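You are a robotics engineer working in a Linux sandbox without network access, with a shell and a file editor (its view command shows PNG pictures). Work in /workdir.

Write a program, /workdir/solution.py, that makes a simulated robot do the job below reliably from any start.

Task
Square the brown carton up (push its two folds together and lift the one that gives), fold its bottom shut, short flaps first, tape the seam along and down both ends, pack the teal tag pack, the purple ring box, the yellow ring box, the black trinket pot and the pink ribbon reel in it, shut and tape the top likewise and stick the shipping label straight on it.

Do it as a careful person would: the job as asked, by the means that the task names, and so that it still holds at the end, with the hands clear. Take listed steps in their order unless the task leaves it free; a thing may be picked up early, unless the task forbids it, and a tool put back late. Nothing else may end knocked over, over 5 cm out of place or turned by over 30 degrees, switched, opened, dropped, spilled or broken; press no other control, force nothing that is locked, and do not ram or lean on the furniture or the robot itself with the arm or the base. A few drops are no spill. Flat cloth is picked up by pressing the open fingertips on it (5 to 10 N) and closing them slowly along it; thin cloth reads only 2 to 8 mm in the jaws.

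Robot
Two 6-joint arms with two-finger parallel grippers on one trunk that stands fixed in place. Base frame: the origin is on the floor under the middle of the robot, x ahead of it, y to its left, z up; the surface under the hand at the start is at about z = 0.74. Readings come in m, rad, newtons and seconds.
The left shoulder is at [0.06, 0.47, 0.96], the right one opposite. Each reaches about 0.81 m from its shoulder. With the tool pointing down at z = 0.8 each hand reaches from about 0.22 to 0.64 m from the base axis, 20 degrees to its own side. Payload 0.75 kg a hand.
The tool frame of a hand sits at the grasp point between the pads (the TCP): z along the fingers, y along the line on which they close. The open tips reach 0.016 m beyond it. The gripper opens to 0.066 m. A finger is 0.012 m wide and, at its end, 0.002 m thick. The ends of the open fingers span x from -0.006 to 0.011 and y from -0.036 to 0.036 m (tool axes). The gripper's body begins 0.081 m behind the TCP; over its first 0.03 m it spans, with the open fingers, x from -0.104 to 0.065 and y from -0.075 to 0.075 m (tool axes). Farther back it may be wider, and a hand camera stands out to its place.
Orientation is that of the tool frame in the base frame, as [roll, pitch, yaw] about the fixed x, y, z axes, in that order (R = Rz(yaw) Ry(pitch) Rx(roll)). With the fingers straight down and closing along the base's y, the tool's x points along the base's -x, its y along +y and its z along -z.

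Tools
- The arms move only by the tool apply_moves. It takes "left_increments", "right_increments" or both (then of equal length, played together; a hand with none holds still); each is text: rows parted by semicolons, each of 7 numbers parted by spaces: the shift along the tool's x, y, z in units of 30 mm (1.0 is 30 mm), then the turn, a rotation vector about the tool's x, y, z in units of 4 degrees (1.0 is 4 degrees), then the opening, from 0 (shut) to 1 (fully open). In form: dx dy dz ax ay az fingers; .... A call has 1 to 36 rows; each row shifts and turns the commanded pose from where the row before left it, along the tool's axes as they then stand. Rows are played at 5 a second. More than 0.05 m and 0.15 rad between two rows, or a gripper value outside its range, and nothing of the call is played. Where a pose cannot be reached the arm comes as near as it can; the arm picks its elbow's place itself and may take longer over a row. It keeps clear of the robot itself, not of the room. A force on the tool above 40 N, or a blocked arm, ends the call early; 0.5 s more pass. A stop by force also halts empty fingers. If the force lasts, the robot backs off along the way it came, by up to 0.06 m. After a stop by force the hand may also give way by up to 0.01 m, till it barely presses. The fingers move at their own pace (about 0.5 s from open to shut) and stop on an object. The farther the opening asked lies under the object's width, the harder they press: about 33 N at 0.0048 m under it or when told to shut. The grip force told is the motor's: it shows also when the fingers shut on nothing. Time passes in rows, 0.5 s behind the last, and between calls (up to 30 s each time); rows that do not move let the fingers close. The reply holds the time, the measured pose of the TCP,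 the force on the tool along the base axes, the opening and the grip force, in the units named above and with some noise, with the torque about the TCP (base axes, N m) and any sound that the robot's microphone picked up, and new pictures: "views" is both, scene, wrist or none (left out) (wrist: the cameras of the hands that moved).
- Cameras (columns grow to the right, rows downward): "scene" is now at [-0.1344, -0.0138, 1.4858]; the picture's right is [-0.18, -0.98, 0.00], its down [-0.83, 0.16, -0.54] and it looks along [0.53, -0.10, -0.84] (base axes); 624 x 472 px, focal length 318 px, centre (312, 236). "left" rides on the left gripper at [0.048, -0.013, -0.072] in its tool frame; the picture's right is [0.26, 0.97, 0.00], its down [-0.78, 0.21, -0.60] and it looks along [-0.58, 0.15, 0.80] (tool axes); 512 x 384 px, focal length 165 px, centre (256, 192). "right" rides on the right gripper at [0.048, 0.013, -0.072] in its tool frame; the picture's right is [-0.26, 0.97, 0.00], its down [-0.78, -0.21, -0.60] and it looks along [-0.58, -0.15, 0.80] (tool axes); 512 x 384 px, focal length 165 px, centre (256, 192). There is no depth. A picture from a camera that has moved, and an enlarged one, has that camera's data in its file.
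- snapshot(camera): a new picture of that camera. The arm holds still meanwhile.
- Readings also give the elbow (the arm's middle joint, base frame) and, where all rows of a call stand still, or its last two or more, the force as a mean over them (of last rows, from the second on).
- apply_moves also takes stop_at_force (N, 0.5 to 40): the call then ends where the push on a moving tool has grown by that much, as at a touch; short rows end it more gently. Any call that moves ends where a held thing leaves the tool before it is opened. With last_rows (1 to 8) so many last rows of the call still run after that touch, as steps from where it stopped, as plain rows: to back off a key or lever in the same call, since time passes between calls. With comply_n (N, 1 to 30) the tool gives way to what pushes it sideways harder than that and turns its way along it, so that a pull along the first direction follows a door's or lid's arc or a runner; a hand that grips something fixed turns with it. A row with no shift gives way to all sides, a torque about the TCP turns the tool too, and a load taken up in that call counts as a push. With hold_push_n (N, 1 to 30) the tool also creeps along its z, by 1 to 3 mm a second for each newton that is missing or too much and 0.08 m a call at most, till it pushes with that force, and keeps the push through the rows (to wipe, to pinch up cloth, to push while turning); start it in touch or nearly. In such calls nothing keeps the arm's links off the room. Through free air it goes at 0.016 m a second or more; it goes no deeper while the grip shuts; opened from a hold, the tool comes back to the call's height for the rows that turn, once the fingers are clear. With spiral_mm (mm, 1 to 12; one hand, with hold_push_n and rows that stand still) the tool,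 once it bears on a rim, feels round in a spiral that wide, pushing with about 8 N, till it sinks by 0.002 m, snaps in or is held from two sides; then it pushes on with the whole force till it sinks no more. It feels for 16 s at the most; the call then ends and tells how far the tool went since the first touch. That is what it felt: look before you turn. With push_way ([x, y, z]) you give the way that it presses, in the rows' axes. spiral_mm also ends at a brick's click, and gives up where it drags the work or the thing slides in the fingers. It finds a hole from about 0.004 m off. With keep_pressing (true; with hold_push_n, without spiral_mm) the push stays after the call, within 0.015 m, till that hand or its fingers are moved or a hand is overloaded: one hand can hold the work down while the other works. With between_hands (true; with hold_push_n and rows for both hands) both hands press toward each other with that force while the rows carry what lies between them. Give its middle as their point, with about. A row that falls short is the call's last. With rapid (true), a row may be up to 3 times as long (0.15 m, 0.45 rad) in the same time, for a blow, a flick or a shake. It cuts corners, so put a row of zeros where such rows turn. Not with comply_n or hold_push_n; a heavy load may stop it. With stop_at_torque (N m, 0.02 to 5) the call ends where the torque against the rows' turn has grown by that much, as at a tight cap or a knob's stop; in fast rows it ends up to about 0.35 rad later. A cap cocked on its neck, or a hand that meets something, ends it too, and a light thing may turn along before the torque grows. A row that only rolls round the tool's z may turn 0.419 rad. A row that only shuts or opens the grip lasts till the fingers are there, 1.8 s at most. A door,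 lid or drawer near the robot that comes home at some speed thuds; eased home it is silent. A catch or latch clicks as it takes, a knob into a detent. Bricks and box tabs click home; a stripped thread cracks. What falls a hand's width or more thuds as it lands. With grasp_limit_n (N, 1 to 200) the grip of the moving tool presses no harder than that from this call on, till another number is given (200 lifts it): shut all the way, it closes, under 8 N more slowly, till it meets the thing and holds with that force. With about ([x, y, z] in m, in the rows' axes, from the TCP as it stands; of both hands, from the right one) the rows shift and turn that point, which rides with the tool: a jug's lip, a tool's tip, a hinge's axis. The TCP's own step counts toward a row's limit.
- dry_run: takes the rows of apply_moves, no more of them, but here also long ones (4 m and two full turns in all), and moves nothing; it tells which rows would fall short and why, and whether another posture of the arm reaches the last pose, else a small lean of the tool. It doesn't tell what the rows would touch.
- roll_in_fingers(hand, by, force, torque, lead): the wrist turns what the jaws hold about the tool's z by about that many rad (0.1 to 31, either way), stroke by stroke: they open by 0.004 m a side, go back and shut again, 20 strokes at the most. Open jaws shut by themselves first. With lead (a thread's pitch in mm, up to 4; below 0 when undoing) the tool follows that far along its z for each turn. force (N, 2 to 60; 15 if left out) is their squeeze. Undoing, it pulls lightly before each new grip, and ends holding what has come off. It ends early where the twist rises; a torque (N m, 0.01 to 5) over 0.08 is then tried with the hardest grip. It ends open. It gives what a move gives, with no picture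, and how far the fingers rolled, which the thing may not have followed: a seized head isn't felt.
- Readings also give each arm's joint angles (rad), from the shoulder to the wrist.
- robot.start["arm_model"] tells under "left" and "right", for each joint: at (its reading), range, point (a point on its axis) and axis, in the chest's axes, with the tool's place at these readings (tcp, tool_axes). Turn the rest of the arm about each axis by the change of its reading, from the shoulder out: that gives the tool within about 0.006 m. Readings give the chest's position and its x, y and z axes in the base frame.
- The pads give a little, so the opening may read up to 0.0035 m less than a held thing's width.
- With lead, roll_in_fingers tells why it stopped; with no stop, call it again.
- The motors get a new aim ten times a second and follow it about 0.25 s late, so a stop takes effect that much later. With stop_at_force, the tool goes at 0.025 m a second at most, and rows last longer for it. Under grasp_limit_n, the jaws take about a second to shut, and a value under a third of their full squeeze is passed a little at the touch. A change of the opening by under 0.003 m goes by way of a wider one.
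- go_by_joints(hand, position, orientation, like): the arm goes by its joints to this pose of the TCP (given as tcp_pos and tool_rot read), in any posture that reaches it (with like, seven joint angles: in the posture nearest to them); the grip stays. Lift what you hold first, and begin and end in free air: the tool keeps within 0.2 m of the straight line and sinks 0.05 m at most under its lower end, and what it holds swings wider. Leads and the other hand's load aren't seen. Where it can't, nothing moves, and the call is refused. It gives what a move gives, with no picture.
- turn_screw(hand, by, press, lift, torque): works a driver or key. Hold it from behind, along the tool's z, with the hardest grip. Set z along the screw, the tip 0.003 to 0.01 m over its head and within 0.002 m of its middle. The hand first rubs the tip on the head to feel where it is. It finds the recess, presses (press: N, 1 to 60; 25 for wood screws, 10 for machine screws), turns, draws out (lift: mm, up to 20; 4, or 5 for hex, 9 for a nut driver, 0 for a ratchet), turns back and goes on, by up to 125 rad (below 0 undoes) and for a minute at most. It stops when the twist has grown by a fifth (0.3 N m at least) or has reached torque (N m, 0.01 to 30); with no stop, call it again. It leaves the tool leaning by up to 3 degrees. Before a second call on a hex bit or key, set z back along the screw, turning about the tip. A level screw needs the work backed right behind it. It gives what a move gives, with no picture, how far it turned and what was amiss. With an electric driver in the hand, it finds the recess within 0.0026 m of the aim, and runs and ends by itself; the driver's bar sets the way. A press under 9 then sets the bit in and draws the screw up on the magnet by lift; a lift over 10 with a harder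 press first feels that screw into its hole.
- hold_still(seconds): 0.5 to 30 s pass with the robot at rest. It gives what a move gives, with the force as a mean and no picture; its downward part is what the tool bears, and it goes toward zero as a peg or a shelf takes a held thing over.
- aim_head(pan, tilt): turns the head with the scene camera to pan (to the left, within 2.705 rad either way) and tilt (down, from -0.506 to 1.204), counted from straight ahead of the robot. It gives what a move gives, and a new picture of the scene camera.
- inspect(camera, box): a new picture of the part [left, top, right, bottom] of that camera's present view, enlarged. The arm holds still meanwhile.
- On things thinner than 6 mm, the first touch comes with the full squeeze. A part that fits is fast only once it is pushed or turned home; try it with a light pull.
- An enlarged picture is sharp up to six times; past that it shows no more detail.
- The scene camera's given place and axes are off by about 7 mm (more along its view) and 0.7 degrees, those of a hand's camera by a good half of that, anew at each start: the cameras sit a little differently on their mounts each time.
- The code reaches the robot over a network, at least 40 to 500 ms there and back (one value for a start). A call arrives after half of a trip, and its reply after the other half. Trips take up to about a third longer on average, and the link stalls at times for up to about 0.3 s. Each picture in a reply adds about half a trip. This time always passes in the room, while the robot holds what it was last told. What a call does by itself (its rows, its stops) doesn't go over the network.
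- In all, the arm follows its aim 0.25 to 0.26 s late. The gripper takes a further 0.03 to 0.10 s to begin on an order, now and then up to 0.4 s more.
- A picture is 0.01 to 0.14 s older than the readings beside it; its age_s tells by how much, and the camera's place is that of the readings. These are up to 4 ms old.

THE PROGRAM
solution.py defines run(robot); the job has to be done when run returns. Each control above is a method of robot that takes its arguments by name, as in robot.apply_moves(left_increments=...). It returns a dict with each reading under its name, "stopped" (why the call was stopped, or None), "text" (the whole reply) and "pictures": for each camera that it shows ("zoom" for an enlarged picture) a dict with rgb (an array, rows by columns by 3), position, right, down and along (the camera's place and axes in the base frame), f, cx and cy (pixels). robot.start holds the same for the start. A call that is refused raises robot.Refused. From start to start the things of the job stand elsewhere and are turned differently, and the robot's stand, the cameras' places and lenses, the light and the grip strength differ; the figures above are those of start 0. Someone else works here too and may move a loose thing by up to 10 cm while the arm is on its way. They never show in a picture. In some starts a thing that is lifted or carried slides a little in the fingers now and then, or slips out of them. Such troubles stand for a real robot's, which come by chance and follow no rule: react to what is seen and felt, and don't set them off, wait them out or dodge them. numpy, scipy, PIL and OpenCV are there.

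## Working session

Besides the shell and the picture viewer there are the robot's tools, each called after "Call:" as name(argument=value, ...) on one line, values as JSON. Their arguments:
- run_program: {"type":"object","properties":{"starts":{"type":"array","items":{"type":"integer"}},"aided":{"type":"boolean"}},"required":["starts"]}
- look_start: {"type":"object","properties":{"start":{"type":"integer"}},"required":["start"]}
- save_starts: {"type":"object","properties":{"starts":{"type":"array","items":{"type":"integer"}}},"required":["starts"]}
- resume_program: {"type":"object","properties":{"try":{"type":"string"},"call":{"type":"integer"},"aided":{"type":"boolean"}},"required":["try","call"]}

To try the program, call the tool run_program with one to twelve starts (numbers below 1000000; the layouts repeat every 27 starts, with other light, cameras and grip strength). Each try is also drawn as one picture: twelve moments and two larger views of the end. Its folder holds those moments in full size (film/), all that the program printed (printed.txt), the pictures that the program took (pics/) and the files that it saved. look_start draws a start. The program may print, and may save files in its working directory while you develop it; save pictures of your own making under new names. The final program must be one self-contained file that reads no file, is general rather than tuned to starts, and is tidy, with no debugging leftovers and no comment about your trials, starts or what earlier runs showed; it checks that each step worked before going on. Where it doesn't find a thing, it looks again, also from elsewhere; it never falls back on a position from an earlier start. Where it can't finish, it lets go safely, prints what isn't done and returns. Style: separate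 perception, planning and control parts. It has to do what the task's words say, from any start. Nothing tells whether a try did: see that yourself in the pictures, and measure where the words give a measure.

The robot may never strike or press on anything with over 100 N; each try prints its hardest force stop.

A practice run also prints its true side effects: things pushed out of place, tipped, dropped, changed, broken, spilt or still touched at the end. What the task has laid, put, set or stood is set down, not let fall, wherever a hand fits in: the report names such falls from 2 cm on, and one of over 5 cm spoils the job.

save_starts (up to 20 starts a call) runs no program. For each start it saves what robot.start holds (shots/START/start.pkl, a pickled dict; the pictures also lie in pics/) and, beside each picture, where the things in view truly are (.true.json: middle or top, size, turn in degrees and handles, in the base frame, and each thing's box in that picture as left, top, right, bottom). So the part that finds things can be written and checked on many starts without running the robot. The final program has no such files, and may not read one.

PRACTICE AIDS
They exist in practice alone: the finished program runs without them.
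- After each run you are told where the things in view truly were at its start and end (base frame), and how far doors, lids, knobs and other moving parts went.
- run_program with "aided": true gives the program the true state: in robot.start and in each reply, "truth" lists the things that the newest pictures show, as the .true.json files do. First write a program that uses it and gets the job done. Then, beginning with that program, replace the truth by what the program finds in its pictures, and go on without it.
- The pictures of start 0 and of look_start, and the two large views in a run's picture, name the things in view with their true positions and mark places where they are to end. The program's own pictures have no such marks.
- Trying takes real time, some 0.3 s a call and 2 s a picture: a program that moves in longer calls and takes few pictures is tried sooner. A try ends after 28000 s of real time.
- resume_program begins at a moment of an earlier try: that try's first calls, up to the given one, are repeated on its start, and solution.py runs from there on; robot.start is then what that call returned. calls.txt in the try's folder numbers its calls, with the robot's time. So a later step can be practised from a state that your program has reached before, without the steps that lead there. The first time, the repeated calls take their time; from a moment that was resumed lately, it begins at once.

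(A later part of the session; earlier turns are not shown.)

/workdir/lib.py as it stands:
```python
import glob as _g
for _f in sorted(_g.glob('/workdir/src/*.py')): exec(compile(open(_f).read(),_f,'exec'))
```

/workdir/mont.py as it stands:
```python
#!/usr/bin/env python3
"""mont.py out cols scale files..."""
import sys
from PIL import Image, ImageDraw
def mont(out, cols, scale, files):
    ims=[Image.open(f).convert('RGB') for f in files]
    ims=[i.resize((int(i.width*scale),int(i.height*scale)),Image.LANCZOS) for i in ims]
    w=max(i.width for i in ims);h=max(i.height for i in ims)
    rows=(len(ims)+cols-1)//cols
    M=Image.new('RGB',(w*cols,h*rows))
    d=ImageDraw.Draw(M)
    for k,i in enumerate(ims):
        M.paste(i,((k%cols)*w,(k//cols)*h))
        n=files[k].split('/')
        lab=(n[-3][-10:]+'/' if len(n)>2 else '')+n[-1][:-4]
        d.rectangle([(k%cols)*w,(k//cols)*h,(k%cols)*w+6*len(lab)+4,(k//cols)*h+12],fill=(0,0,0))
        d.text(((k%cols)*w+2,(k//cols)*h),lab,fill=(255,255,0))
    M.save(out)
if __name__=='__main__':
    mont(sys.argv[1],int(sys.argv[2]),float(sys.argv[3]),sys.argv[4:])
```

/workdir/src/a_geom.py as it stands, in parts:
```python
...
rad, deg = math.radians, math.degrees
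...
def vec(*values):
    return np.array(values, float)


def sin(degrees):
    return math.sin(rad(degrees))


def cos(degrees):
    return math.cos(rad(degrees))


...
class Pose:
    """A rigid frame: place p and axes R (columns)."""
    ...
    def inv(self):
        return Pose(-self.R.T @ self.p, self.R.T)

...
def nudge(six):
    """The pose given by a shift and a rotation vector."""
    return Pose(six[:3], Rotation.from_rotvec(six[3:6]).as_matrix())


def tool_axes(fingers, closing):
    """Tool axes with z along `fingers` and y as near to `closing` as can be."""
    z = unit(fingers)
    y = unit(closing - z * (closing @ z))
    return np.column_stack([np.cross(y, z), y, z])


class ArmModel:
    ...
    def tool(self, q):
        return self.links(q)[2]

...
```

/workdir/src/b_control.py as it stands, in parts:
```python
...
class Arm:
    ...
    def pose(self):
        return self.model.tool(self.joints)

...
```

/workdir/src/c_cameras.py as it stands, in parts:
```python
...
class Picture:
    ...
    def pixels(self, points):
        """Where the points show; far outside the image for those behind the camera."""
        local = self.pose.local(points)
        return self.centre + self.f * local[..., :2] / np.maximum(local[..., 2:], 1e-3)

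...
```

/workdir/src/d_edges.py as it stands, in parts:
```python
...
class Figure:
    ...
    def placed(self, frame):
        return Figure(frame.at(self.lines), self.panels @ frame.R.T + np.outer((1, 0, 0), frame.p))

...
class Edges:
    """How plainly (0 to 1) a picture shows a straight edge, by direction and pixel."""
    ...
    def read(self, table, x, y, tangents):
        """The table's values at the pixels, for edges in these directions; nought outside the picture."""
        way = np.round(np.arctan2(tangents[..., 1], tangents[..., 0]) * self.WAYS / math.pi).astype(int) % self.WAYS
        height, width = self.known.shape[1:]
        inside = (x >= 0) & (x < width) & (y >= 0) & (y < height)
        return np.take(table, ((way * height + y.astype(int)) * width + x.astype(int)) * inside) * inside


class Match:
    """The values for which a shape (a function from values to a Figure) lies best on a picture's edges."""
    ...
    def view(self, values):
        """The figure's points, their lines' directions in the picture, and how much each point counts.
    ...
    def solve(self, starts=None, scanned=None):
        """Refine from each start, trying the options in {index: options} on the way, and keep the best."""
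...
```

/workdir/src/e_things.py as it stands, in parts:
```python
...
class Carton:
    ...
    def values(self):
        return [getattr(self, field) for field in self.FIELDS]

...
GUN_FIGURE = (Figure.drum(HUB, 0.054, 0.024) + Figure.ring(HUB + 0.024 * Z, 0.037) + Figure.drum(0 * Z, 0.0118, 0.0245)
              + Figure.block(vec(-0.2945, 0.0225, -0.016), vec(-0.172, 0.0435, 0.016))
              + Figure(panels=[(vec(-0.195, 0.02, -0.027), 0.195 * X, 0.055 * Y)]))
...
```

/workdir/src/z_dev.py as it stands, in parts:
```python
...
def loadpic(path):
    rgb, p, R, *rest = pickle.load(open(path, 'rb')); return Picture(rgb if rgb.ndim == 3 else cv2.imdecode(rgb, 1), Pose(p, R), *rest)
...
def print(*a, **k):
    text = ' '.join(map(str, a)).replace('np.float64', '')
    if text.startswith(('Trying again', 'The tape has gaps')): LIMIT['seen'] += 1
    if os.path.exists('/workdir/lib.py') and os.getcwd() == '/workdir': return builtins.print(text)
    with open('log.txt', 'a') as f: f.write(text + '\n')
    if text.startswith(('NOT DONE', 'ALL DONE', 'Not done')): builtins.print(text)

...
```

```bash
cd /workdir && cat runs/078_start2/log.txt; ./py <<'EOF'
for n in ('wrist','wrist2','wrist3','wrist4','shown','far'):
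    cv2.imwrite('tmp/%s.png'%n, loadpic('runs/078_start2/%s.pic'%n).rgb[...,::-1])
EOF
python3 mont.py tmp/m.png 3 0.8 tmp/wrist.png tmp/wrist2.png tmp/wrist3.png tmp/wrist4.png tmp/shown.png tmp/far.png
```

```text
  tape [ 0.519 -0.504  0.74 ] -6 q0.56 c0.37 err [-2. -1.]
pick 64 [ -8.  20. 134.  87.   1.  91.]
  gripped tcp [-189.   30.    1.] alpha 64.2 side 1.2 -0.0 w22.5 q[ -8.  21. 133.  77.   1. 100.]
  up 0.06 tcp [-193.   30.   -3.] alpha 35.9 side -0.7 -5.5 w22.0 q[ -8.   8. 138.  75.   1. 103.]
  up 0.09 tcp [-193.   31.   -2.] alpha 35.8 side -0.9 -3.2 w22.2 q[ -9.   2. 140.  74.   1. 103.]
  up 0.12 tcp [-193.   30.   -3.] alpha 37.0 side -0.5 -6.1 w22.2 q[ -8.  -3. 141.  75.   1. 103.]
  firm tcp [-194.   30.   -3.] alpha 36.4 side -0.8 -4.9 w21.6 q[ -8.  -3. 141.  75.   1. 103.]
  shown tcp [-191.   33.    1.] alpha 35.8 side -0.2 -1.2 w21.6 q[ 14. -16.  96.  32.  76. -77.]
== step 3 call 245 t 501 roll
   roll  124 -45  0 [0, 0] e[ 4 -1 -8] [  2  -3 -11] 21.6  F [10.4  6.2 -1.4] M [-0.02, 0.0, -0.02] lean -0
   roll  124 -45  0 [-5, 0] e[-8  2 -8] [  0   1 -13] 22.4  F [ 3.9  0.9 -5.2] M [0.02, -0.7, -0.05] lean 1
   roll  124 -45  0 [-8, 0] e[-17   8  -8] [  1  11 -16] 22.6  F [14.   5.4 -2.6] M [-0.16, -0.72, 0.05] lean 4
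   roll  124 -45  0 [-10, 0] e[-18   8  -7] [ -1   7 -15] 23.2  F [ 6.2 -0.5 -7.6] M [0.11, -1.42, -0.09] lean 3
   roll  124 -45  0 [-12, 0] e[-22   9  -6] [  2   4 -15] 24.2  F [ 8.4  0.5 -5.7] M [0.08, -1.46, -0.04] lean 5
   roll  124 -35  1 [-12, 0] e[-25   8 -11] [  0  -1 -19] 24.3  F [13.4  3.5 -3.5] M [0.16, -1.34, -0.03] lean 5
   roll  124 -25  1 [-12, 0] e[-27  10  -3] [  1  -2 -11] 24.6 rip F [-3.6 -6.  -7.9] M [0.09, -1.04, 0.08] lean 6
   roll  124 -15  1 [-12, 0] e[-27  11  -4] [  1  -1 -11] 24.6  F [-3.5 -5.8 -8. ] M [0.02, -1.05, 0.06] lean 6
   roll  124  -5  1 [-12, 0] e[-28  12  -4] [  0   0 -11] 24.6 rip F [-2.5 -6.1 -8.8] M [0.05, -0.92, 0.06] lean 6
  pressed tcp [-195.   33.    2.] alpha 39.1 side -8.7 -8.5 w24.6 q[ 32.  43.  26.  31.  92. -51.]
   roll  127  -5  5 [0, 0] e[-3  4 -8] [ -3  -1 -15] 22.2 rip F [ 2.8  1.7 -5.3] M [0.04, 0.18, 0.0] lean 5
   roll  125  20 13 [0, 0] e[ 2  2 -5] [  2  -5 -12] 22.2  F [ 8.9  4.7 -0.5] M [0.03, 0.27, 0.01] lean 13
   roll  100  23 13 [0, 0] e[ 2  0 -3] [ 3 -6 -9] 22.2  F [ 6.6  4.6 -0.2] M [0.0, 0.18, 0.09] lean 13
  eased tcp [-197.   33.    0.] alpha 37.1 side 0.3 -1.5 w22.2 q[ 37.  18.  63.  22.  69. -59.]
   roll  100  15 12 [0, -7] e[2 2 4] [ 4 -3 -1] 22.2 rip F [0.6 0.1 8.9] M [-0.13, 0.02, -0.01] lean 13
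   roll  112  15 12 [0, -7] e[-1  6  5] [-5  0 -2] 22.2  F [-5. -3.  5.] M [-0.01, 0.28, -0.04] lean 11
   roll   90  15 14 [-1, -7] e[ 12 -17 -17] [ 33 -22 -21] 22.8  F [11.8  4.5 -2. ] M [0.07, -0.8, 0.18] lean 20
   roll   70  15 16 [-1, -7] e[ 18 -16  -8] [ 48 -35  -7] 25.0  F [8.6 3.  1.5] M [-0.2, -0.75, 0.09] lean 26
   roll   50  15 18 [-1, -7] e[ 1 -1 -1] [ 30 -22   0] 24.9  F [4.5 2.9 5.3] M [-0.03, -0.35, 0.09] lean 27
   roll   30  15 20 [-1, -7] e[ 1 -1 -2] [ 32 -21   0] 24.9  F [4.6 2.8 4.5] M [-0.07, -0.32, 0.04] lean 29
   roll   10  15 22 [-1, -7] e[-1  0 -2] [ 30 -23   0] 24.9  F [4.1 3.3 4.4] M [-0.07, -0.39, 0.1] lean 31
   roll  -10  15 24 [-1, -7] e[-1 -1 -4] [ 28 -24   0] 24.9  F [3.9 3.2 3.6] M [-0.07, -0.27, 0.04] lean 33
  #271 heard: snap
   roll  -35  15 26 [-1, -7] e[ 0 -1 -4] [ 30 -24   1] 24.9 snap F [3.4 4.3 2.5] M [-0.08, -0.28, 0.06] lean 36
   roll  -60  15 33 [-1, -7] e[ 1 -1 -1] [ 12 -43   1] 22.4  F [2.2 3.4 4.3] M [-0.02, -0.41, 0.1] lean 37
   roll  -80  15 39 [-1, -7] e[ 1 -1 -3] [ 14 -42   1] 22.4  F [1.7 4.6 2.7] M [-0.04, -0.42, 0.11] lean 44
   roll -100  15 45 [-1, -7] e[ 1 -2 -7] [ 15 -44   1] 22.8  F [1.9 1.2 4.2] M [-0.03, -0.51, 0.14] lean 51
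   roll -120  15 49 [-1, -7] e[ 0 -3 -8] [ 14 -44   0] 22.8  F [ 1.  -0.7  3.1] M [-0.06, -0.5, 0.11] lean 55
  top tcp [-198.   35.   -2.] alpha 46.3 side -5.2 -2.6 w22.8 q[104. -13. 123. -64.  56.  30.]
== step 3 call 279 t 556 edge
   roll -135   8 52 [-2, -4] e[ -5  -4 -12] [ -8 -43 -21] 22.1  F [ 0.   1.3 -1.9] M [0.05, 0.4, 0.03] lean 50
   roll -130  -3 57 [0, 0] e[ 2  1 -1] [  2 -39  -9] 22.0  F [-1.   0.1 -1.1] M [-0.01, 0.64, -0.01] lean 57
   roll -124  -3 57 [3, 0] e[6 1 0] [ -4 -33 -19] 23.3  F [-5.   3.6 -4.7] M [0.1, 0.83, -0.2] lean 52
   roll -124  -3 57 [6, 0] e[11 -1  2] [ -6 -38 -22] 24.2  F [-5.7  3.2 -4.5] M [0.23, 0.98, -0.06] lean 51
   roll -124  -3 57 [8, 0] e[15 -2  5] [ -7 -39 -23] 24.7  F [-5.8  3.4 -5.4] M [0.24, 1.03, 0.01] lean 50
   roll -124  -3 57 [10, 0] e[19 -5  8] [ -6 -43 -23] 25.7  F [-5.9  2.2 -3.9] M [0.22, 1.23, 0.01] lean 49
   roll -124 -15 57 [10, -1] e[18 -7  4] [ -7 -48 -28] 25.8  F [-6.1  0.5 -0.5] M [0.08, 1.04, -0.26] lean 48
   roll -124 -25 57 [10, -1] e[19 -7  5] [ -9 -47 -29] 25.8  F [-7.1  0.7 -1.6] M [0.07, 1.01, -0.29] lean 47
   roll -124 -35 57 [10, -1] e[19 -8  4] [ -8 -47 -27] 25.8  F [-6.5  0.2 -1.6] M [0.04, 0.97, -0.29] lean 48
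   roll -124 -45 57 [10, -1] e[19 -7  4] [ -7 -46 -28] 25.8  F [-6.2  0.9 -1. ] M [0.06, 0.98, -0.27] lean 48
  near tcp [-200.   34.   -4.] alpha 49.3 side 11.1 9.2 w25.8 q[109.  -2. 132. -82.  61.  53.]
   roll -124 -48 48 [4, 0] e[17 -6  5] [-13 -45 -24] 25.8  F [-0.8 -0.3 -7.3] M [0.13, 0.27, -0.05] lean 39
   roll -124 -48 42 [4, 0] e[13  0  5] [-19 -41 -20] 25.8  F [-3.3  0.7 -5.5] M [0.03, 0.36, -0.11] lean 33
   roll -124 -48 37 [4, 0] e[9 2 4] [-26 -38 -18] 25.8  F [-4.  -0.3 -4.1] M [0.01, 0.47, -0.15] lean 28
   roll -124 -48 33 [4, 0] e[7 4 6] [-28 -37 -13] 25.8  F [-4.9  0.  -4.2] M [0.09, 0.52, -0.08] lean 24
   roll -150 -50 45 [0, 0] e[ 7 -1 -1] [-12 -27 -24] 24.0  F [ 0.5  0.6 -2. ] M [0.03, 0.36, 0.08] lean 38
   roll -165 -30 52 [0, 0] e[ 7 -2 -2] [ -9 -29 -26] 24.0  F [ 3.3 -3.3 -4.4] M [0.0, 0.37, 0.02] lean 46
  off tcp [-202.   32.   -5.] alpha 43.1 side 7.4 3.2 w24.0 q[137. -28. 145. -64.  84.  49.]
== step 3 call 301 t 591 taped
ALL DONE
```

View /workdir/tmp/m.png

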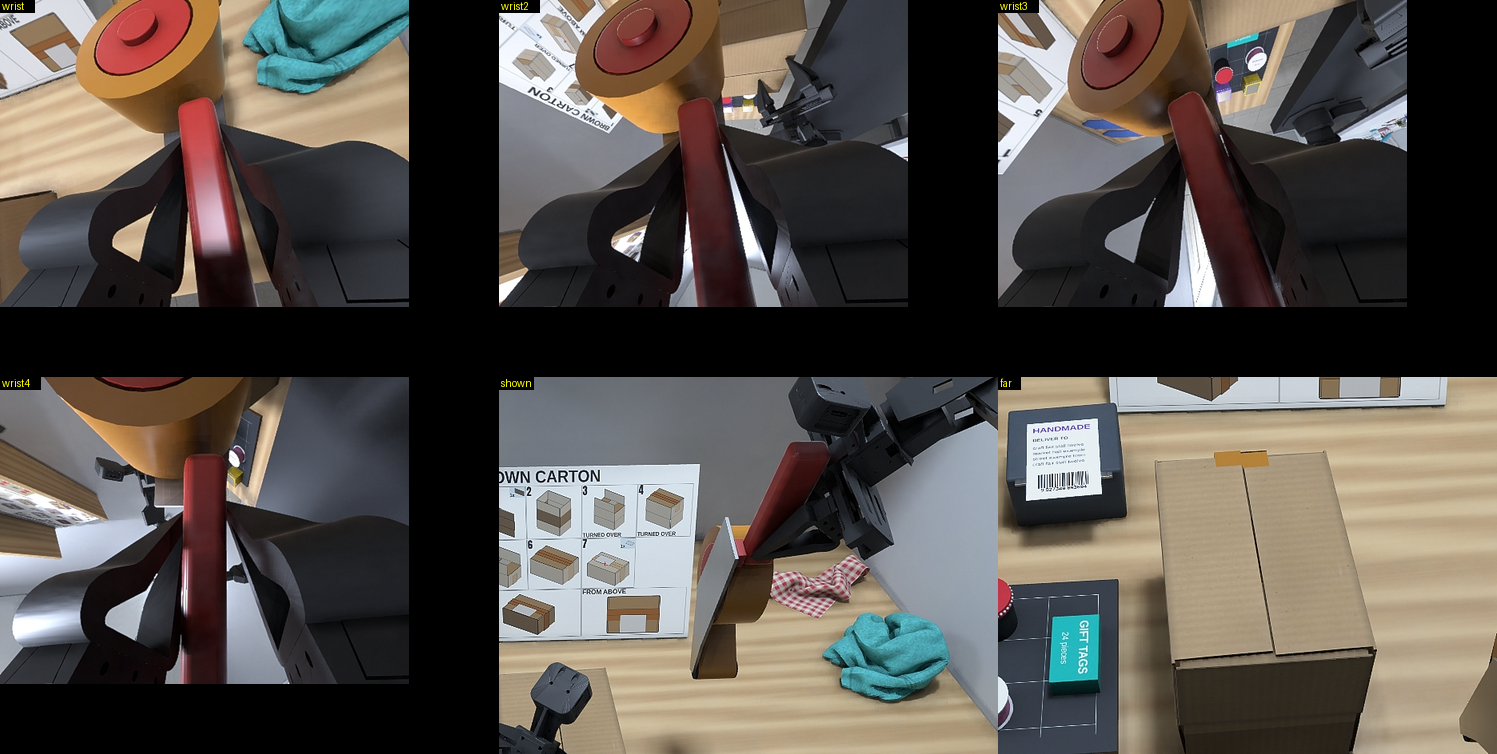

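```bash
cd /workdir
cat src/d_edges.py src/e_things.py
```

```text
# ======================================================================================
# Perception: laying wire figures of things on the edges in a picture
# ======================================================================================

class Figure:
    """Lines to be seen (pairs of ends), and the panels (corner and two sides) that may hide them."""

    def __init__(self, lines=(), panels=()):
        self.lines, self.panels = np.reshape(lines, (-1, 2, 3)), np.reshape(panels, (-1, 3, 3))

    def __add__(self, other):
        return Figure(np.r_[self.lines, other.lines], np.r_[self.panels, other.panels])

    def placed(self, frame):
        return Figure(frame.at(self.lines), self.panels @ frame.R.T + np.outer((1, 0, 0), frame.p))

    @classmethod
    def panel(cls, corner, a, b, sides=4):
        ends = [corner, corner + b, corner + a + b, corner + a, corner]
        return cls(list(zip(ends, ends[1:]))[:sides], [corner, a, b])

    @classmethod
    def oblong(cls, length, width, height):
        return cls(cls.panel(vec(-length / 2, -width / 2, height), length * X, width * Y).lines)

    @classmethod
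    def block(cls, low, high):
        sides, figure = np.diag(high - low), cls()
        for k in range(3):
            a, b = sides[k - 1], sides[k - 2]
            figure += cls.panel(low, a, b, sides=0) + cls.panel(high, -a, -b, sides=0)
            figure += cls([(corner, corner + sides[k]) for corner in (low, low + a, low + b, low + a + b)])
        return figure

    @classmethod
    def ring(cls, centre, radius):
        ends = [centre + radius * heading(angle) for angle in np.linspace(0, 2 * math.pi, 25)]
        return cls(list(zip(ends, ends[1:])))

    @classmethod
    def drum(cls, centre, radius, half):
        low, high = cls.ring(centre - half * Z, radius), cls.ring(centre + half * Z, radius)
        return low + high + cls(panels=[(a, b - a, 2 * half * Z) for a, b in low.lines])

    def stations(self, spacing):
        """Evenly spread places on the lines, as (line, share of its length)."""
        counts = np.maximum(1, np.round(np.linalg.norm(self.lines[:, 1] - self.lines[:, 0], axis=1) / spacing))
        return np.repeat(np.arange(len(counts)), counts.astype(int)), np.concatenate([(np.arange(n) + 0.5) / n for n in counts])

    def points(self, stations):
        line, share = stations
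        return self.lines[line, 0] + share[:, None] * (self.lines[line, 1] - self.lines[line, 0])

    def hides(self, points, eye):
        corner, a, b = self.panels.transpose(1, 0, 2)
        normal = np.cross(a, b)
        normal /= np.linalg.norm(normal, axis=1, keepdims=True)
        front, behind = ((eye - corner) * normal).sum(1), ((corner - points[:, None]) * normal).sum(2)
        through = (front * behind > 0) & (np.abs(behind) > 0.0025)
        hit = eye + (points - eye)[:, None] * (front / np.where(through, front + behind, 1))[..., None] - corner
        for side in (a, b):
            through &= np.abs((hit * side).sum(2) / (side * side).sum(1) - 0.5) < 0.51
        return through.any(1)

    def distance(self, points):
        """How near the points come to the panels."""
        corner, a, b = self.panels.transpose(1, 0, 2)
        off = points[:, None] - corner
        for side in (a, b):
            off = off - side * np.clip((off * side).sum(2) / (side * side).sum(1), 0, 1)[..., None]
        return np.linalg.norm(off, axis=2).min()


class Edges:
    """How plainly (0 to 1) a picture shows a straight edge, by direction and pixel."""

    WAYS, FAINT, CHANCE = 12, 0.07, 0.25

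    def __init__(self, picture, unknown=None):
        self.picture = picture
        logs = cv2.GaussianBlur(np.log(picture.rgb.astype(np.float32) + 15), (0, 0), 0.8)
        right, down = cv2.Sobel(logs, -1, 1, 0, scale=0.35), cv2.Sobel(logs, -1, 0, 1, scale=0.35)
        steps = []
        for angle in np.arange(self.WAYS) * math.pi / self.WAYS:
            run = np.round(5 * heading(angle)[:2]).astype(int)
            line = cv2.line(np.zeros((11, 11), np.float32), 5 - run, 5 + run, 1)
            step = cv2.filter2D(down * math.cos(angle) - right * math.sin(angle), -1, line / line.sum())
            steps.append(cv2.transform(step * step, np.ones((1, 3), np.float32)))
        peak = cv2.dilate(np.max(steps, 0), np.ones((3, 3))) + 1e-9
        self.sharp = np.square(steps) / (peak * (peak + self.FAINT ** 2))
        self.known = np.ones(self.sharp.shape, bool) & (True if unknown is None else ~unknown)

    def spread(self, pixels):
        """The map with each edge widened by so many pixels a side, less what chance gives."""
        size = 2 * round(pixels) + 1
        return self.known * np.array([cv2.blur(cv2.dilate(way, np.ones((size, size))), (size, size)) - self.CHANCE
                                      for way in self.sharp])

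    def read(self, table, x, y, tangents):
        """The table's values at the pixels, for edges in these directions; nought outside the picture."""
        way = np.round(np.arctan2(tangents[..., 1], tangents[..., 0]) * self.WAYS / math.pi).astype(int) % self.WAYS
        height, width = self.known.shape[1:]
        inside = (x >= 0) & (x < width) & (y >= 0) & (y < height)
        return np.take(table, ((way * height + y.astype(int)) * width + x.astype(int)) * inside) * inside


class Match:
    """The values for which a shape (a function from values to a Figure) lies best on a picture's edges."""

    STEP, SPACING = 0.005, 0.007

    def __init__(self, edges, shape, guess, doubt):
        self.edges, self.picture, self.shape = edges, edges.picture, shape
        self.guess, self.doubt = np.array(guess, float), np.array(doubt, float)
        self.values = self.guess.copy()
        figure = shape(self.guess)
        self.stations = figure.stations(self.SPACING)
        self.scale = self.picture.f / self.picture.pose.local(figure.lines.mean((0, 1)))[2]
        self.size = np.linalg.norm(np.ptp(figure.lines.reshape(-1, 3), axis=0)) / 2
        self.wide = edges.spread(0.6 * self.STEP * self.scale)
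        self.quality = self.score = 0.0

    def view(self, values):
        """The figure's points, their lines' directions in the picture, and how much each point counts.

        Points that fall together in the picture share one count.
        """
        figure = self.shape(values)
        points, ends = figure.points(self.stations), figure.lines[self.stations[0]]
        run = self.picture.pixels(ends[:, 1]) - self.picture.pixels(ends[:, 0])
        tangents = run / (np.linalg.norm(run, axis=1, keepdims=True) + 1e-9)
        seen = ~figure.hides(points, self.picture.pose.p)
        pixels = self.picture.pixels(points[seen]) / (self.SPACING * self.scale)
        pairs = spatial.cKDTree(np.c_[pixels, 2 * tangents[seen] ** 2]).query_pairs(0.7, output_type='ndarray')
        weight = np.zeros(len(points))
        weight[seen] = 1 / (1 + np.bincount(pairs.ravel(), minlength=seen.sum()))
        return points, tangents, weight

    def rough(self, values):
        points, tangents, weight = self.view(values)
        return (self.edges.read(self.wide, *self.picture.pixels(points).T, tangents) - Edges.CHANCE) @ weight

    def places(self, reach, swing, count):
        """The best few values that differ from the guess by a level shift and a turn (the first three values)."""
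        steps = np.arange(-round(reach / self.STEP), round(reach / self.STEP) + 1) * self.STEP
        shifts = np.stack(np.meshgrid(steps, steps, [0], indexing='ij'), -1) @ self.picture.pose.R
        turns = np.linspace(-swing, swing, 1 + 2 * math.ceil(swing / min(0.2, 2 * self.STEP / self.size)))
        scores = []
        for angle in turns:
            points, tangents, weight = self.view(self.guess + angle * np.eye(len(self.guess))[2])
            used = np.flatnonzero(weight)[::1 + np.count_nonzero(weight) // 200]
            local = self.picture.pose.local(points[used]).T.astype(np.float32)[:, None, None]
            x, y, z = local + np.moveaxis(shifts, -1, 0).astype(np.float32)
            z = np.maximum(z, 0.01)
            x, y = (float(centre) + float(self.picture.f) * side / z for centre, side in zip(self.picture.centre, (x, y)))
            scores.append(self.edges.read(self.wide, x, y, tangents[used]) @ weight[used] * weight.sum() / weight[used].sum())
        scores = np.array(scores)
        peaks = np.argwhere(scores == ndimage.maximum_filter(scores, 5))
        best = peaks[np.argsort(-scores[tuple(peaks.T)])[:count]]
        return [np.r_[self.guess[:3] + (steps[i], steps[j], turns[k]), self.guess[3:]] for k, i, j in best
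                if scores.max() - scores[k, i, j] <= 0.25 * abs(scores.max())]

    def scan(self, values, index, options):
        """The values with one of them set to the best of its options."""
        trials = np.tile(values, (len(options), 1))
        trials[:, index] = options
        offs = (options - self.guess[index]) / self.doubt[index]
        return trials[np.argmax([self.rough(trial) for trial in trials] - 0.6 * offs ** 2)]

    def refine(self, values):
        """Draw the lines onto the nearest edges, looking less and less far to their sides."""
        sides = np.arange(-12, 12.1, 0.5)
        for window in np.geomspace(max(2.0, self.STEP * self.scale), 1.5, 12):
            points, tangents, weight = self.view(values)
            pixels, normals = self.picture.pixels(points), tangents[:, ::-1] * (-1, 1)
            weight = weight * self.edges.read(self.edges.known, *pixels.T, tangents)
            found = self.edges.read(self.edges.sharp, *(pixels.T[..., None] + normals.T[..., None] * sides), tangents[:, None])
            pull = found * np.exp(-0.5 * (sides / window) ** 2)
            miss = pull @ sides / (pull.sum(1) + 1e-6)
            trust = np.sqrt(weight * pull.max(1)) / (2 * window)
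            slopes = np.transpose([((self.picture.pixels(self.shape(values + step).points(self.stations)) - pixels) * normals).sum(1)
                                   for step in 1e-3 * np.diag(self.doubt)]) / 1e-3
            change = np.linalg.lstsq(np.r_[slopes * trust[:, None], np.eye(len(values))],
                                     np.r_[1.3 * miss * trust, (self.guess - values) / self.doubt], rcond=None)[0]
            values = values + change * self.doubt
        plain = (found * np.exp(-0.5 * (sides / max(2.0, 0.002 * self.scale)) ** 2)).max(1)
        return values, (plain - Edges.CHANCE) @ weight, plain @ weight / (weight.sum() + 10)

    def solve(self, starts=None, scanned=None):
        """Refine from each start, trying the options in {index: options} on the way, and keep the best."""
        results = []
        for values in [self.guess] if starts is None else starts:
            for _ in range(2 if scanned else 1):
                for index, options in (scanned or {}).items():
                    values = self.scan(values, index, options)
                values, score, quality = self.refine(values)
            results.append((values, score, quality))
        self.values, self.score, self.quality = max(results, key=lambda result: result[1])
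        return self


# ======================================================================================
# Perception: the things of the job
# ======================================================================================

CARD, FLAP = 0.0034, 0.075
HALF_LENGTH, HALF_WIDTH = 0.11, 0.075
HALF_HEIGHTS = (0.0455, 0.042)  # of the long and the short walls
MOUTH = Pose((0, 0, 0.0445))  # amid the upper creases, from amid the walls


def tube_figure(shear, upper, lower, out):
    """The carton about the middle of its walls: left, near, right and far wall, each with two flaps."""
    slant = HALF_WIDTH * heading(rad(shear))
    corners = [slant + HALF_LENGTH * X, slant - HALF_LENGTH * X, -slant - HALF_LENGTH * X, -slant + HALF_LENGTH * X]
    figure = Figure()
    for k, corner in enumerate(corners):
        side, half = corners[(k + 1) % 4] - corner, HALF_HEIGHTS[k % 2]
        along = unit(side)
        outward = vec(along[1], -along[0], 0)
        figure += Figure.panel(corner + out * outward + half * Z, -2 * half * Z, side, sides=3)
        for up, angle in ((Z, upper[k]), (-Z, lower)):
            way, face = up * cos(angle) - outward * sin(angle), outward * cos(angle) + up * sin(angle)
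            figure += Figure.panel(corner + 0.003 * along + half * up + out * face, side - 0.006 * along, FLAP * way, sides=3)
    return figure


class Carton:
    """The carton as it is seen or expected.

    It is lying (on its front wall, whose middle is at x, y; the yaw points to the right fold), upended (standing on
    its top flaps), on end or upright; the yaw is then that of the seam. The shear is the angle between its walls,
    and the upper flaps count from straight, inward positive, both in degrees. Lying, the far flap is the upper left one.
    """

    HEIGHTS = {'upended': 0.1205, 'on end': 0.1135, 'upright': 0.049}  # of the walls' middle
    FIELDS = ('x', 'y', 'yaw', 'shear', 'left', 'near', 'right', 'far')

    def __init__(self, stance, x, y, yaw, shear=90, left=0, near=0, right=0, far=0):
        self.stance, self.x, self.y, self.yaw, self.shear = stance, x, y, yaw, shear
        self.left, self.near, self.right, self.far = left, near, right, far

    def but(self, **changes):
        return Carton(**{**vars(self), **changes})

    def at(self, place):
        return self.but(x=place.p[0], y=place.p[1], yaw=place.yaw)

    @property
    def values(self):
        return [getattr(self, field) for field in self.FIELDS]

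    @property
    def place(self):
        return level(self.x, self.y, self.yaw)

    @property
    def walls(self):
        """The frame amid the walls, with x along the seam and z toward the flaps that are being worked on."""
        if self.stance == 'lying':
            middle = (HALF_WIDTH * cos(self.shear), 0, CARD + HALF_WIDTH * sin(self.shear))
            return self.place @ Pose(middle, np.column_stack([-X, -Z, -Y]))
        return self.place @ Pose(self.HEIGHTS[self.stance] * Z, turn(Y, rad(90 if self.stance == 'on end' else 0)))

    @property
    def mouth(self):
        return self.walls @ MOUTH

    @property
    def figure(self):
        return tube_figure(self.shear, self.values[4:], 90 if self.stance == 'upright' else 0,
                           CARD if self.stance == 'lying' else CARD / 2).placed(self.walls)

    def is_at(self, place, distance, degrees):
        shift, angle = self.place.gap(place)
        return shift < distance and angle < rad(degrees)


def robot_pixels(picture):
    """Where the picture is dark and grey, as the arms are."""
    rgb = cv2.GaussianBlur(picture.rgb.astype(np.float32), (0, 0), 1.0)
    grey = ((rgb[..., 0] < 1.2 * rgb[..., 2] + 4) & (rgb.max(2) < 110)).astype(np.uint8)
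    return cv2.dilate(cv2.morphologyEx(grey, cv2.MORPH_OPEN, np.ones((7, 7))), np.ones((7, 7))) > 0


def carton_match(edges, guess, doubts):
    return Match(edges, lambda values: Carton(guess.stance, *values).figure, guess.values, (0.1, 0.1, 0.4, *doubts))


def flap_lift(edges, carton):
    """The angle of the lying carton's upper left flap: the first edge that is met from its crease on."""
    for angle in range(-45, 0):
        ends = edges.picture.pixels(carton.but(far=angle).figure.lines[-5])
        if edges.read(edges.sharp, *np.linspace(*ends, 40).T, ends[1] - ends[0]).mean() > 0.45:
            return angle
    return 0


def find_carton(picture, guesses, reach, swing):
    """The carton that fits the picture best, within reach of one of the guesses, and the quality of that fit."""
    edges, results = Edges(picture, robot_pixels(picture)), []
    for guess in guesses:
        if guess.stance == 'lying':
            doubts, scanned = (15, 0.1, 0.1, 0.1, 5), {3: np.arange(0, 60, 3.0)}
        elif guess.stance == 'on end':
            doubts, scanned = (2, 0.1, 0.1, 0.1, 0.1), {}
        else:
            doubts, scanned = (20, 25, 25, 25, 25), {index: np.arange(-75, 96, 5.0) for index in (4, 5, 6, 7)}
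            if guess.stance == 'upended':
                scanned = {3: np.arange(18, 120, 4.0), **scanned}
        match = carton_match(edges, guess, doubts)
        match.solve(match.places(reach, swing, 3), scanned)
        found = Carton(guess.stance, *match.values)
        results.append((match.score, found.but(far=flap_lift(edges, found)) if guess.stance == 'lying' else found, match.quality))
        note(match)  # DEV
    return max(results, key=lambda result: result[0])[1:]


def carton_now(picture, carton):
    """The carton where the picture shows it, if it was moved as a whole; else where it was."""
    match = carton_match(Edges(picture, robot_pixels(picture)), carton, [1] * 5)
    score = match.solve().score
    near = match.values
    match.solve(match.places(0.12, rad(30), 2))
    note(match, 'stay %.0f' % score)  # DEV
    return Carton(carton.stance, *(match.values if match.score > 1.2 * score + 5 else near))


def tape_cover(picture, mouth):
    """The shares of the seam and of the near wall's upper part that are under tape."""
    top = grid(mouth @ Pose((0, 0, CARD)), (-0.104, 0.105), (-0.06, 0.061), 0.002)
    wall = grid(mouth @ Pose((-HALF_LENGTH - CARD / 2, 0, 0), turn(Y, rad(90))), (0.01, 0.037), (-0.06, 0.061), 0.002)
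    aside, shares = np.abs(np.arange(-30, 31)) * 0.002, []
    for points in (top, wall):
        rgb = cv2.blur(picture.sample(points).astype(np.float32), (3, 1)) + 5
        blue = np.log(rgb[..., 2] / rgb[..., 0])
        taped = blue < np.median(blue[aside > 0.042]) - 0.12
        shares.append(np.mean(taped[(aside > 0.003) & (aside < 0.011)].mean(0) > 0.7))
        print('  tape', (blue[aside < 0.011].mean(0) - np.median(blue[aside > 0.042]))[::8].round(2), 'across', np.flatnonzero(taped.mean(1) > 0.5)[[0, -1]] * 2 - 60 if (taped.mean(1) > 0.5).any() else None)  # DEV
    return shares


COLOURS = {'teal': (37, 172, 162), 'purple': (168, 129, 222), 'yellow': (230, 197, 60), 'red': (196, 48, 57),
           'white': (235, 228, 224), 'grey': (153, 138, 122)}


def likeness(rgb, colour):
    """How much (0 to 1) white-balanced pixels have the named colour, in light or in some shade."""
    ratios = np.log(rgb + 20) - np.log(np.array(COLOURS[colour]) + 20)
    light = ratios.mean(-1)
    cast = np.linalg.norm(ratios - light[..., None], axis=-1)
    plain = colour in ('white', 'grey')
    return np.exp(-(cast / (0.12 if plain else 0.3)) ** 2 - (light / (0.3 if plain else 0.7)) ** 2).astype(np.float32)


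def band_mean(values, inner, outer):
    """The mean over a ring about each cell."""
    distance = np.hypot(*np.mgrid[-int(outer):int(outer) + 1, -int(outer):int(outer) + 1])
    band = ((distance >= inner) & (distance <= outer)).astype(np.float32)
    return cv2.filter2D(values, -1, band / band.sum())


def fit_rigid(edges, figure, guess, reach, swing):
    """The frame near the guess in which a figure that stands level fits best, and the quality of that fit."""
    match = Match(edges, lambda values: figure.placed(level(*values, guess.p[2])),
                  (*guess.p[:2], guess.yaw), (reach + 0.01, reach + 0.01, swing + 0.001))
    match.solve(match.places(reach, swing, 2))
    note(match, quiet=True)  # DEV
    return level(*match.values, guess.p[2]), match.quality


class Thing:
    """A rigid thing that stands level, known by its figure and by a patch of colour on its top, over its frame's origin."""

    def __init__(self, name, figure, height, radius, middle, rim, slack, swing):
        self.name, self.figure, self.height = name, figure, height
        self.radius, self.middle, self.rim = radius, middle, rim
        self.slack, self.swing = slack, swing  # how far the thing may be from the patch, and turned from the base axes

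    def patches(self, picture, centre, reach):
        """Places with the one colour in the middle, the other at the rim and none of it beyond: (strength, point)."""
        step = 0.003
        points = grid(Pose(centre), (-reach, reach), (-reach, reach), step)
        rgb = picture.sample(points) * picture.gains
        inside, around = likeness(rgb, self.middle) * picture.shows(points), likeness(rgb, self.rim)
        size = self.radius / step
        score = (band_mean(inside, 0, 0.65 * size) * band_mean(around, 0.8 * size, 1.1 * size)
                 * (1 - band_mean(around, 2 * size, 2.4 * size)) ** 3)
        peaks = np.argwhere((score == ndimage.maximum_filter(score, 9)) & (score > max(0.02, 0.3 * score.max())))
        return sorted(((score[i, j], points[i, j]) for i, j in peaks), key=lambda patch: -patch[0])[:3]

    def find(self, picture, centre, reach, floor=lambda point: TABLE):
        """The thing's frame within reach of the centre, on the height that `floor` gives, and the fit's quality."""
        edges, results = Edges(picture), [(0, None, 0.0)]
        for strength, point in self.patches(picture, vec(*centre[:2], floor(centre) + self.height), reach + 0.04):
            frame, quality = fit_rigid(edges, self.figure, level(*point[:2], 0, floor(point)), self.slack, self.swing)
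            results.append((quality * strength ** 0.3, frame, quality))
            note_thing(self, frame, quality, strength)  # DEV
        return max(results, key=lambda result: result[0])[1:]


class Good(Thing):
    """A thing to be packed. Its frame is under its middle, with x across its width."""

    def __init__(self, name, length, width, height, is_round, middle, rim):
        top = Figure.ring(height * Z, width / 2) if is_round else Figure.oblong(width, length, height)
        if middle != rim:
            top += Figure.oblong(width - 0.008, length - 0.008, height)
        super().__init__(name, top, height, width / 2, middle, rim, 0.012, 0 if is_round else math.pi / 2)
        self.width, self.opening = width, min(OPEN, width + 0.014)
        self.body = Figure.block(vec(-width / 2, -length / 2, 0), vec(width / 2, length / 2, height))
        self.turns = np.arange(0, 360, 15 if is_round else 90 if length == width else 180)  # that leave it the same


GOODS = [Good('teal tag pack', 0.075, 0.045, 0.024, False, 'teal', 'teal'),
         Good('purple ring box', 0.051, 0.051, 0.04, False, 'grey', 'purple'),
         Good('yellow ring box', 0.051, 0.051, 0.04, False, 'grey', 'yellow'),
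         Good('black trinket pot', 0.049, 0.049, 0.046, True, 'red', 'red'),
         Good('pink ribbon reel', 0.052, 0.052, 0.026, True, 'white', 'white')]
BOARD_HALF, BOARD_HEIGHT = vec(0.1, 0.125, 0), 0.008
BOARD = Figure.oblong(*2 * BOARD_HALF[:2], BOARD_HEIGHT)

LABEL_LENGTH, LABEL_WIDTH, FEEDER_HEIGHT = 0.114, 0.076, 0.075
LABEL = Thing('shipping label', Figure.oblong(LABEL_LENGTH, LABEL_WIDTH, FEEDER_HEIGHT), FEEDER_HEIGHT,
              0.036, 'white', 'white', 0.04, rad(50))
FEEDER = Figure.block(vec(-0.045, -0.06, 0), vec(0.075, 0.06, FEEDER_HEIGHT))

# The tape gun's frame has its origin amid the roller, x from the handle to the roll, z along the roller.
HUB = vec(-0.106, 0.059, 0)
GUN_FIGURE = (Figure.drum(HUB, 0.054, 0.024) + Figure.ring(HUB + 0.024 * Z, 0.037) + Figure.drum(0 * Z, 0.0118, 0.0245)
              + Figure.block(vec(-0.2945, 0.0225, -0.016), vec(-0.172, 0.0435, 0.016))
              + Figure(panels=[(vec(-0.195, 0.02, -0.027), 0.195 * X, 0.055 * Y)]))
GUN_LYING = Pose(0.029 * Z - HUB)  # the gun's frame, from the table under its hub
GUN = Thing('tape gun', GUN_FIGURE.placed(GUN_LYING), 0.053, 0.034, 'red', 'red', 0.015, rad(50))


def gun_in_hand(picture, tool, hold):
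    """The gun's frame in the tool's, starting from a guess at it, and the quality of the fit."""
    def slipped(values):
        return Pose(R=hold.R) @ nudge(values) @ Pose(-hold.inv().p)

    match = Match(Edges(picture, robot_pixels(picture)), lambda values: GUN_FIGURE.placed(tool @ slipped(values)),
                  np.zeros(6), (0.006, 0.002, 0.003, 0.02, 0.05, 0.02))
    match.solve(scanned={0: np.linspace(-0.021, 0.021, 29), 4: np.linspace(-0.2, 0.2, 33)})
    note(match)  # DEV
    return slipped(match.values), match.quality
```

```bash
cd /workdir && cat src/c_cameras.py
```

```text
# ======================================================================================
# Perception: pictures, and the calibration of cameras and joints against one another
# ======================================================================================

class Picture:
    """An image with the pose (x right, y down, z along) and lens of the camera that took it."""

    def __init__(self, rgb, pose, f, centre, gains=None):
        self.rgb, self.pose, self.f, self.centre, self.gains = rgb, pose, f, np.array(centre, float), gains

    @classmethod
    def given(cls, data):
        axes = Rotation.from_matrix(np.column_stack([data['right'], data['down'], data['along']]))
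        return cls(np.asarray(data['rgb']), Pose(data['position'], axes.as_matrix()), data['f'],
                   (data['cx'], data['cy']))

    def pixels(self, points):
        """Where the points show; far outside the image for those behind the camera."""
        local = self.pose.local(points)
        return self.centre + self.f * local[..., :2] / np.maximum(local[..., 2:], 1e-3)

    def shows(self, points, border=2):
        pixels = self.pixels(points)
        return np.all((pixels > border) & (pixels < np.array(self.rgb.shape[1::-1]) - border), -1)

    def sample(self, points):
        """Colours at an image-shaped array of points."""
        pixels = np.clip(self.pixels(points) - 0.5, -10, 5000).astype(np.float32)
        return cv2.remap(self.rgb, pixels[..., 0], pixels[..., 1], cv2.INTER_LINEAR, borderMode=cv2.BORDER_REPLICATE)


def grid(frame, xs, ys, step):
    """Points on a frame's x-y plane: x along the columns, y down the rows."""
    x, y = np.meshgrid(np.arange(*xs, step), np.arange(*ys, step))
    return frame.at(np.stack([x, y, np.zeros_like(x)], -1))


class Features:
    """SIFT features of a picture, taken after warping it onto a plane so that all views look alike."""

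    STEP = 0.0012

    def __init__(self, picture, points):
        grey = cv2.cvtColor(picture.sample(points), cv2.COLOR_RGB2GRAY)
        keys, codes = cv2.SIFT_create(600, contrastThreshold=0.02).detectAndCompute(
            grey, picture.shows(points, 4).astype(np.uint8))
        small = [i for i, key in enumerate(keys) if key.size < 14]
        self.spots = np.array([keys[i].pt for i in small], np.float32).reshape(-1, 2)
        self.angles = np.array([keys[i].angle for i in small])
        self.sizes = np.array([keys[i].size for i in small])
        if small:
            self.codes = np.sqrt(codes[small] / codes[small].sum(1, keepdims=True))
            places = points[0, 0] + self.spots @ np.array([points[0, 1] - points[0, 0], points[1, 0] - points[0, 0]])
            self.flat = (picture.pixels(places) - picture.centre) / picture.f

    def matches(self, other, slack):
        """Index pairs of features that look alike and agree with one plane to within `slack`."""
        if min(len(self.spots), len(other.spots)) < 8:
            return []
        unlike = 2 - 2 * self.codes @ other.codes.T
        i, j = np.nonzero(unlike < 0.32)
        fits = ((np.linalg.norm(self.spots[i] - other.spots[j], axis=1) < 0.09 / self.STEP)
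                & (np.abs(wrap(self.angles[i] - other.angles[j], 360)) < 25)
                & (np.abs(np.log(self.sizes[i] / other.sizes[j])) < 0.4))
        table = np.full(unlike.shape, 4, np.float32)
        table[i[fits], j[fits]] = unlike[i[fits], j[fits]]
        i, j = np.arange(len(table)), table.argmin(1)
        best, second = np.partition(table, 1, axis=1)[:, :2].T
        clear = (table.argmin(0)[j] == i) & (best < 0.16) & (best < 0.5 * second)
        i, j = i[clear], j[clear]
        if len(i) < 8:
            return []
        agree = cv2.findHomography(self.spots[i], other.spots[j], cv2.RANSAC, slack / self.STEP)[1]
        return list(zip(i[agree[:, 0] > 0], j[agree[:, 0] > 0])) if agree is not None and agree.sum() >= 7 else []


def feature_tracks(pictures):
    """Sightings of points common to several pictures: (picture index, track index, ray slopes)."""
    upright = Pose((0.63, 0, TABLE), tool_axes(vec(0.87, 0, -0.5), vec(-0.5, 0, -0.87)))
    level = Pose((0, 0, TABLE + 0.015), tool_axes(-Z, -X))
    planes = [(grid(upright, (-0.25, 0.5), (-0.42, 0.06), Features.STEP), 0.003),
              (grid(level, (-0.38, 0.6), (-0.72, -0.2), Features.STEP), 0.01)]
    sightings, links = {}, []
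    for plane, (points, slack) in enumerate(planes):
        found = [Features(picture, points) for picture in pictures]
        for a, b in zip(*np.triu_indices(len(found), 1)):
            for pair in found[a].matches(found[b], slack):
                keys = [(view, plane, *found[view].flat[k].round(5)) for view, k in zip((a, b), pair)]
                links.append([sightings.setdefault(key, len(sightings)) for key in keys])
    if not links:
        raise Trouble('the cameras see nothing in common')
    graph = sparse.coo_matrix((np.ones(len(links)), np.transpose(links)), shape=(len(sightings),) * 2)
    track = sparse.csgraph.connected_components(graph, directed=False)[1]
    table = np.array(list(sightings))
    view = table[:, 0].astype(int)
    length = np.bincount(track)
    distinct = np.bincount(np.unique(np.c_[track, view], axis=0)[:, 0])
    keep = ((length >= 3) & (length == distinct))[track]
    return view[keep], np.unique(track[keep], return_inverse=True)[1], table[keep, 2:]


class Calibration:
    """Joint offsets and camera mounts, found by making the rays of all cameras meet."""

    SPREAD = np.r_[np.tile([0.03] * 6 + [0.004] * 3 + [0.008] * 3, 2), [0.007] * 3, [0.012] * 3]

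    def __init__(self):
        self.values = np.zeros(len(self.SPREAD))
        self.views = []  # (camera, its pose as given, joint readings)
        self.tracks = None
        self.touches = {}  # hand: (joint readings, a point of the tool, its true height)

    def offsets(self, hand):
        return self.values[12 * HANDS.index(hand):][:6]

    def true_pose(self, camera, given, read_joints):
        """Where a camera truly stood that was reported at `given`."""
        if camera == 'scene':
            return given @ nudge(self.values[24:])
        model = ARMS[camera]
        mount = model.tool(read_joints).inv() @ given @ nudge(self.values[12 * HANDS.index(camera) + 6:])
        return model.tool(read_joints + self.offsets(camera)) @ mount

    def misses(self, weight):
        """By what angle each ray misses the point where the rays of its track come nearest."""
        view, track, flat = self.tracks
        poses = [self.true_pose(*shot) for shot in self.views]
        origin = np.array([pose.p for pose in poses])[view]
        ray = np.einsum('nij,nj->ni', np.array([pose.R for pose in poses])[view], np.c_[flat, np.ones(len(flat))])
        ray /= np.linalg.norm(ray, axis=1, keepdims=True)
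        across = (np.eye(3) - ray[:, :, None] * ray[:, None, :]) * weight[:, None, None]
        gather = sparse.csr_matrix((np.ones(len(track)), (track, np.arange(len(track)))))
        normal = (gather @ across.reshape(-1, 9)).reshape(-1, 3, 3) + 1e-6 * np.eye(3)
        pull = gather @ np.einsum('nij,nj->ni', across, origin) + 1e-6 * vec(0.6, 0, 0.8)
        seen = np.linalg.solve(normal, pull[..., None])[track, :, 0] - origin
        return np.cross(ray, seen) / np.linalg.norm(seen, axis=1, keepdims=True)

    def fit(self):
        """Fit the values to the tracks and touches. Returns their doubt (m) at the tools."""
        def costs(values):
            self.values = values
            heights = [(ARMS[hand].tool(joints + self.offsets(hand)).at(point)[2] - height) / 0.001
                       for hand, (joints, point, height) in self.touches.items()]
            return np.r_[(self.misses(weight) * np.sqrt(weight)[:, None]).ravel() / 0.004, heights, values / self.SPREAD]

        weight, values = np.ones(len(self.tracks[0])), self.values
        for _ in range(10):
            now = costs(values)
            slopes = np.transpose([(costs(values + step) - now) / 1e-6 for step in 1e-6 * np.eye(len(values))])
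            self.values = values = values - np.linalg.lstsq(slopes, now, rcond=None)[0]
            miss = np.linalg.norm(self.misses(weight), axis=1)
            weight = 1 / (1 + (miss / (2 * np.median(miss))) ** 2)
        spread = np.sqrt(np.diag(np.linalg.inv(slopes.T @ slopes)))
        print('calibration', len(miss), np.bincount(self.tracks[0]), round(np.median(miss), 4), (0.4 * spread[[0, 1, 2, 12, 13, 14]].max() * 1000).round(1))  # DEV
        return 0.4 * spread[[0, 1, 2, 12, 13, 14]].max() + np.median(miss)


class Eyes:
    """Takes pictures whose camera poses are the true ones."""

    TABLE_COLOUR = vec(190, 150, 110)

    def __init__(self, driver):
        self.driver = driver
        self.calibration = Calibration()
        self.gains = {}  # for each camera, what gives the table its usual colour
        self.head = None

    def aim_head(self, pan, tilt):
        self.head = Picture.given(self.driver.call('aim_head', pan=pan, tilt=tilt)['pictures']['scene'])

    def raw(self, camera, box=None):
        """A shot as the robot reports it: (camera, picture, joint readings)."""
        if box is None:
            data = self.driver.call('snapshot', camera=camera)['pictures'][camera]
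        else:
            data = self.driver.call('inspect', camera=camera, box=box)['pictures']['zoom']
        joints = self.driver.arms[camera].read_joints if camera in HANDS else None
        return camera, Picture.given(data), joints

    def corrected(self, shot):
        camera, picture, joints = shot
        return Picture(picture.rgb, self.calibration.true_pose(camera, picture.pose, joints), picture.f,
                       picture.centre, self.gains.get(camera))

    def look(self, camera):
        return self.corrected(self.raw(camera))

    def box_around(self, point, radius):
        """The part of the head camera's view that holds a ball, shaped like the whole view."""
        head = self.corrected(('scene', self.head, None))
        size = np.array(head.rgb.shape[1::-1])
        half = np.minimum(size / size[1] * head.f * radius / head.pose.local(point)[2], size / 2)
        middle = np.clip(head.pixels(point), half, size - half)
        return [int(round(v)) for v in (*(middle - half), *(middle + half))]

    def zoom(self, point, radius):
        """An enlarged picture of the head camera around a point."""
        return self.corrected(self.raw('scene', self.box_around(point, radius)))

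    def learn(self, shots):
        """Calibrate by shots of the same things from many places. Returns the doubt (m) that is left."""
        self.calibration.views = [(camera, picture.pose, joints) for camera, picture, joints in shots]
        self.calibration.tracks = feature_tracks([picture for _, picture, _ in shots])
        table = grid(level(0, 0, 0), (0.3, 0.6), (-0.6, 0), 0.004)
        for name in ('scene', *HANDS):
            colours = [picture.sample(table)[picture.shows(table)] for camera, picture, _ in shots if camera == name]
            self.gains[name] = self.TABLE_COLOUR / np.median(np.concatenate(colours), 0)
        return self.refit()

    def refit(self):
        doubt = self.calibration.fit()
        for hand, arm in self.driver.arms.items():
            arm.set_offsets(self.calibration.offsets(hand))
        return doubt
```

```bash
cd /workdir && cat > tmp/gh.py <<'EOF'
import sys; sys.path.insert(0,'/workdir')
from lib import *
import lib, time
st=ck('078_start2/ck_0245roll'); cal=st['eyes']['calibration']
def ggrip(a, x=-0.192, z=-0.001): return Pose((x, 0.033, z), tool_axes(vec(cos(a), 0, -sin(a)), -Y))
# camera in tool
import json,glob
mount=Pose((0.048,0.013,-0.072),Rotation.from_matrix(np.column_stack([(-0.26,0.97,0),(-0.78,-0.21,-0.60),(-0.58,-0.15,0.80)])).as_matrix())
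for f in sorted(glob.glob('runs/078_start2/pics/*right.json'))[-1:]: print(open(f).read()[:600])
mount=mount@nudge(cal.values[18:24]); print(cal.values[18:24])
def desc(hold):
    h=hold.inv(); return 'tcp %s alpha %.1f side %.1f %.1f roller %s'%((h.p*1000).round(), deg(math.atan2(-h.R[2,2],h.R[0,2])), deg(h.R[0,1]),deg(h.R[2,1]),(hold.p*1000).round())
if __name__=='__main__':
  for n in ('wrist','wrist2','wrist3','wrist4'):
    pic=loadpic('runs/078_start2/%s.pic'%n); tool=pic.pose@mount.inv(); hold=ggrip(36).inv()
    t=time.time()
    def slipped(values): return Pose(R=hold.R) @ nudge(values) @ Pose(-hold.inv().p)
    m=Match(Edges(pic),lambda v: GUN_FIGURE.placed(tool@slipped(v)),np.zeros(6),(0.006,0.002,0.004,0.1,0.1,0.1))
    m.solve(scanned={4:np.linspace(-0.3,0.3,31),5:np.linspace(-0.25,0.25,26)})
    print(n,round(m.quality,2),desc(slipped(m.values)),round(time.time()-t,1))
    im=cv2.resize(pic.rgb,None,fx=2,fy=2,interpolation=cv2.INTER_CUBIC); pts,tg,w=m.view(m.values)
    for p,k in zip(pic.pixels(pts)*2,w):
        if k>0 and abs(p).max()<3000: cv2.circle(im,(int(p[0]),int(p[1])),2,(0,255,0),-1)
    cv2.imwrite('tmp/%s.png'%n,im[:,150:750,::-1])
EOF
python3 tmp/gh.py; python3 mont.py tmp/m.png 4 0.7 tmp/wrist.png tmp/wrist2.png tmp/wrist3.png tmp/wrist4.png
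```

```text
Traceback (most recent call last):
  File "/workdir/tmp/gh.py", line 4, in <module>
    st=ck('078_start2/ck_0245roll'); cal=st['eyes']['calibration']
       ^^
NameError: name 'ck' is not defined. Did you mean: 'chk'?
```

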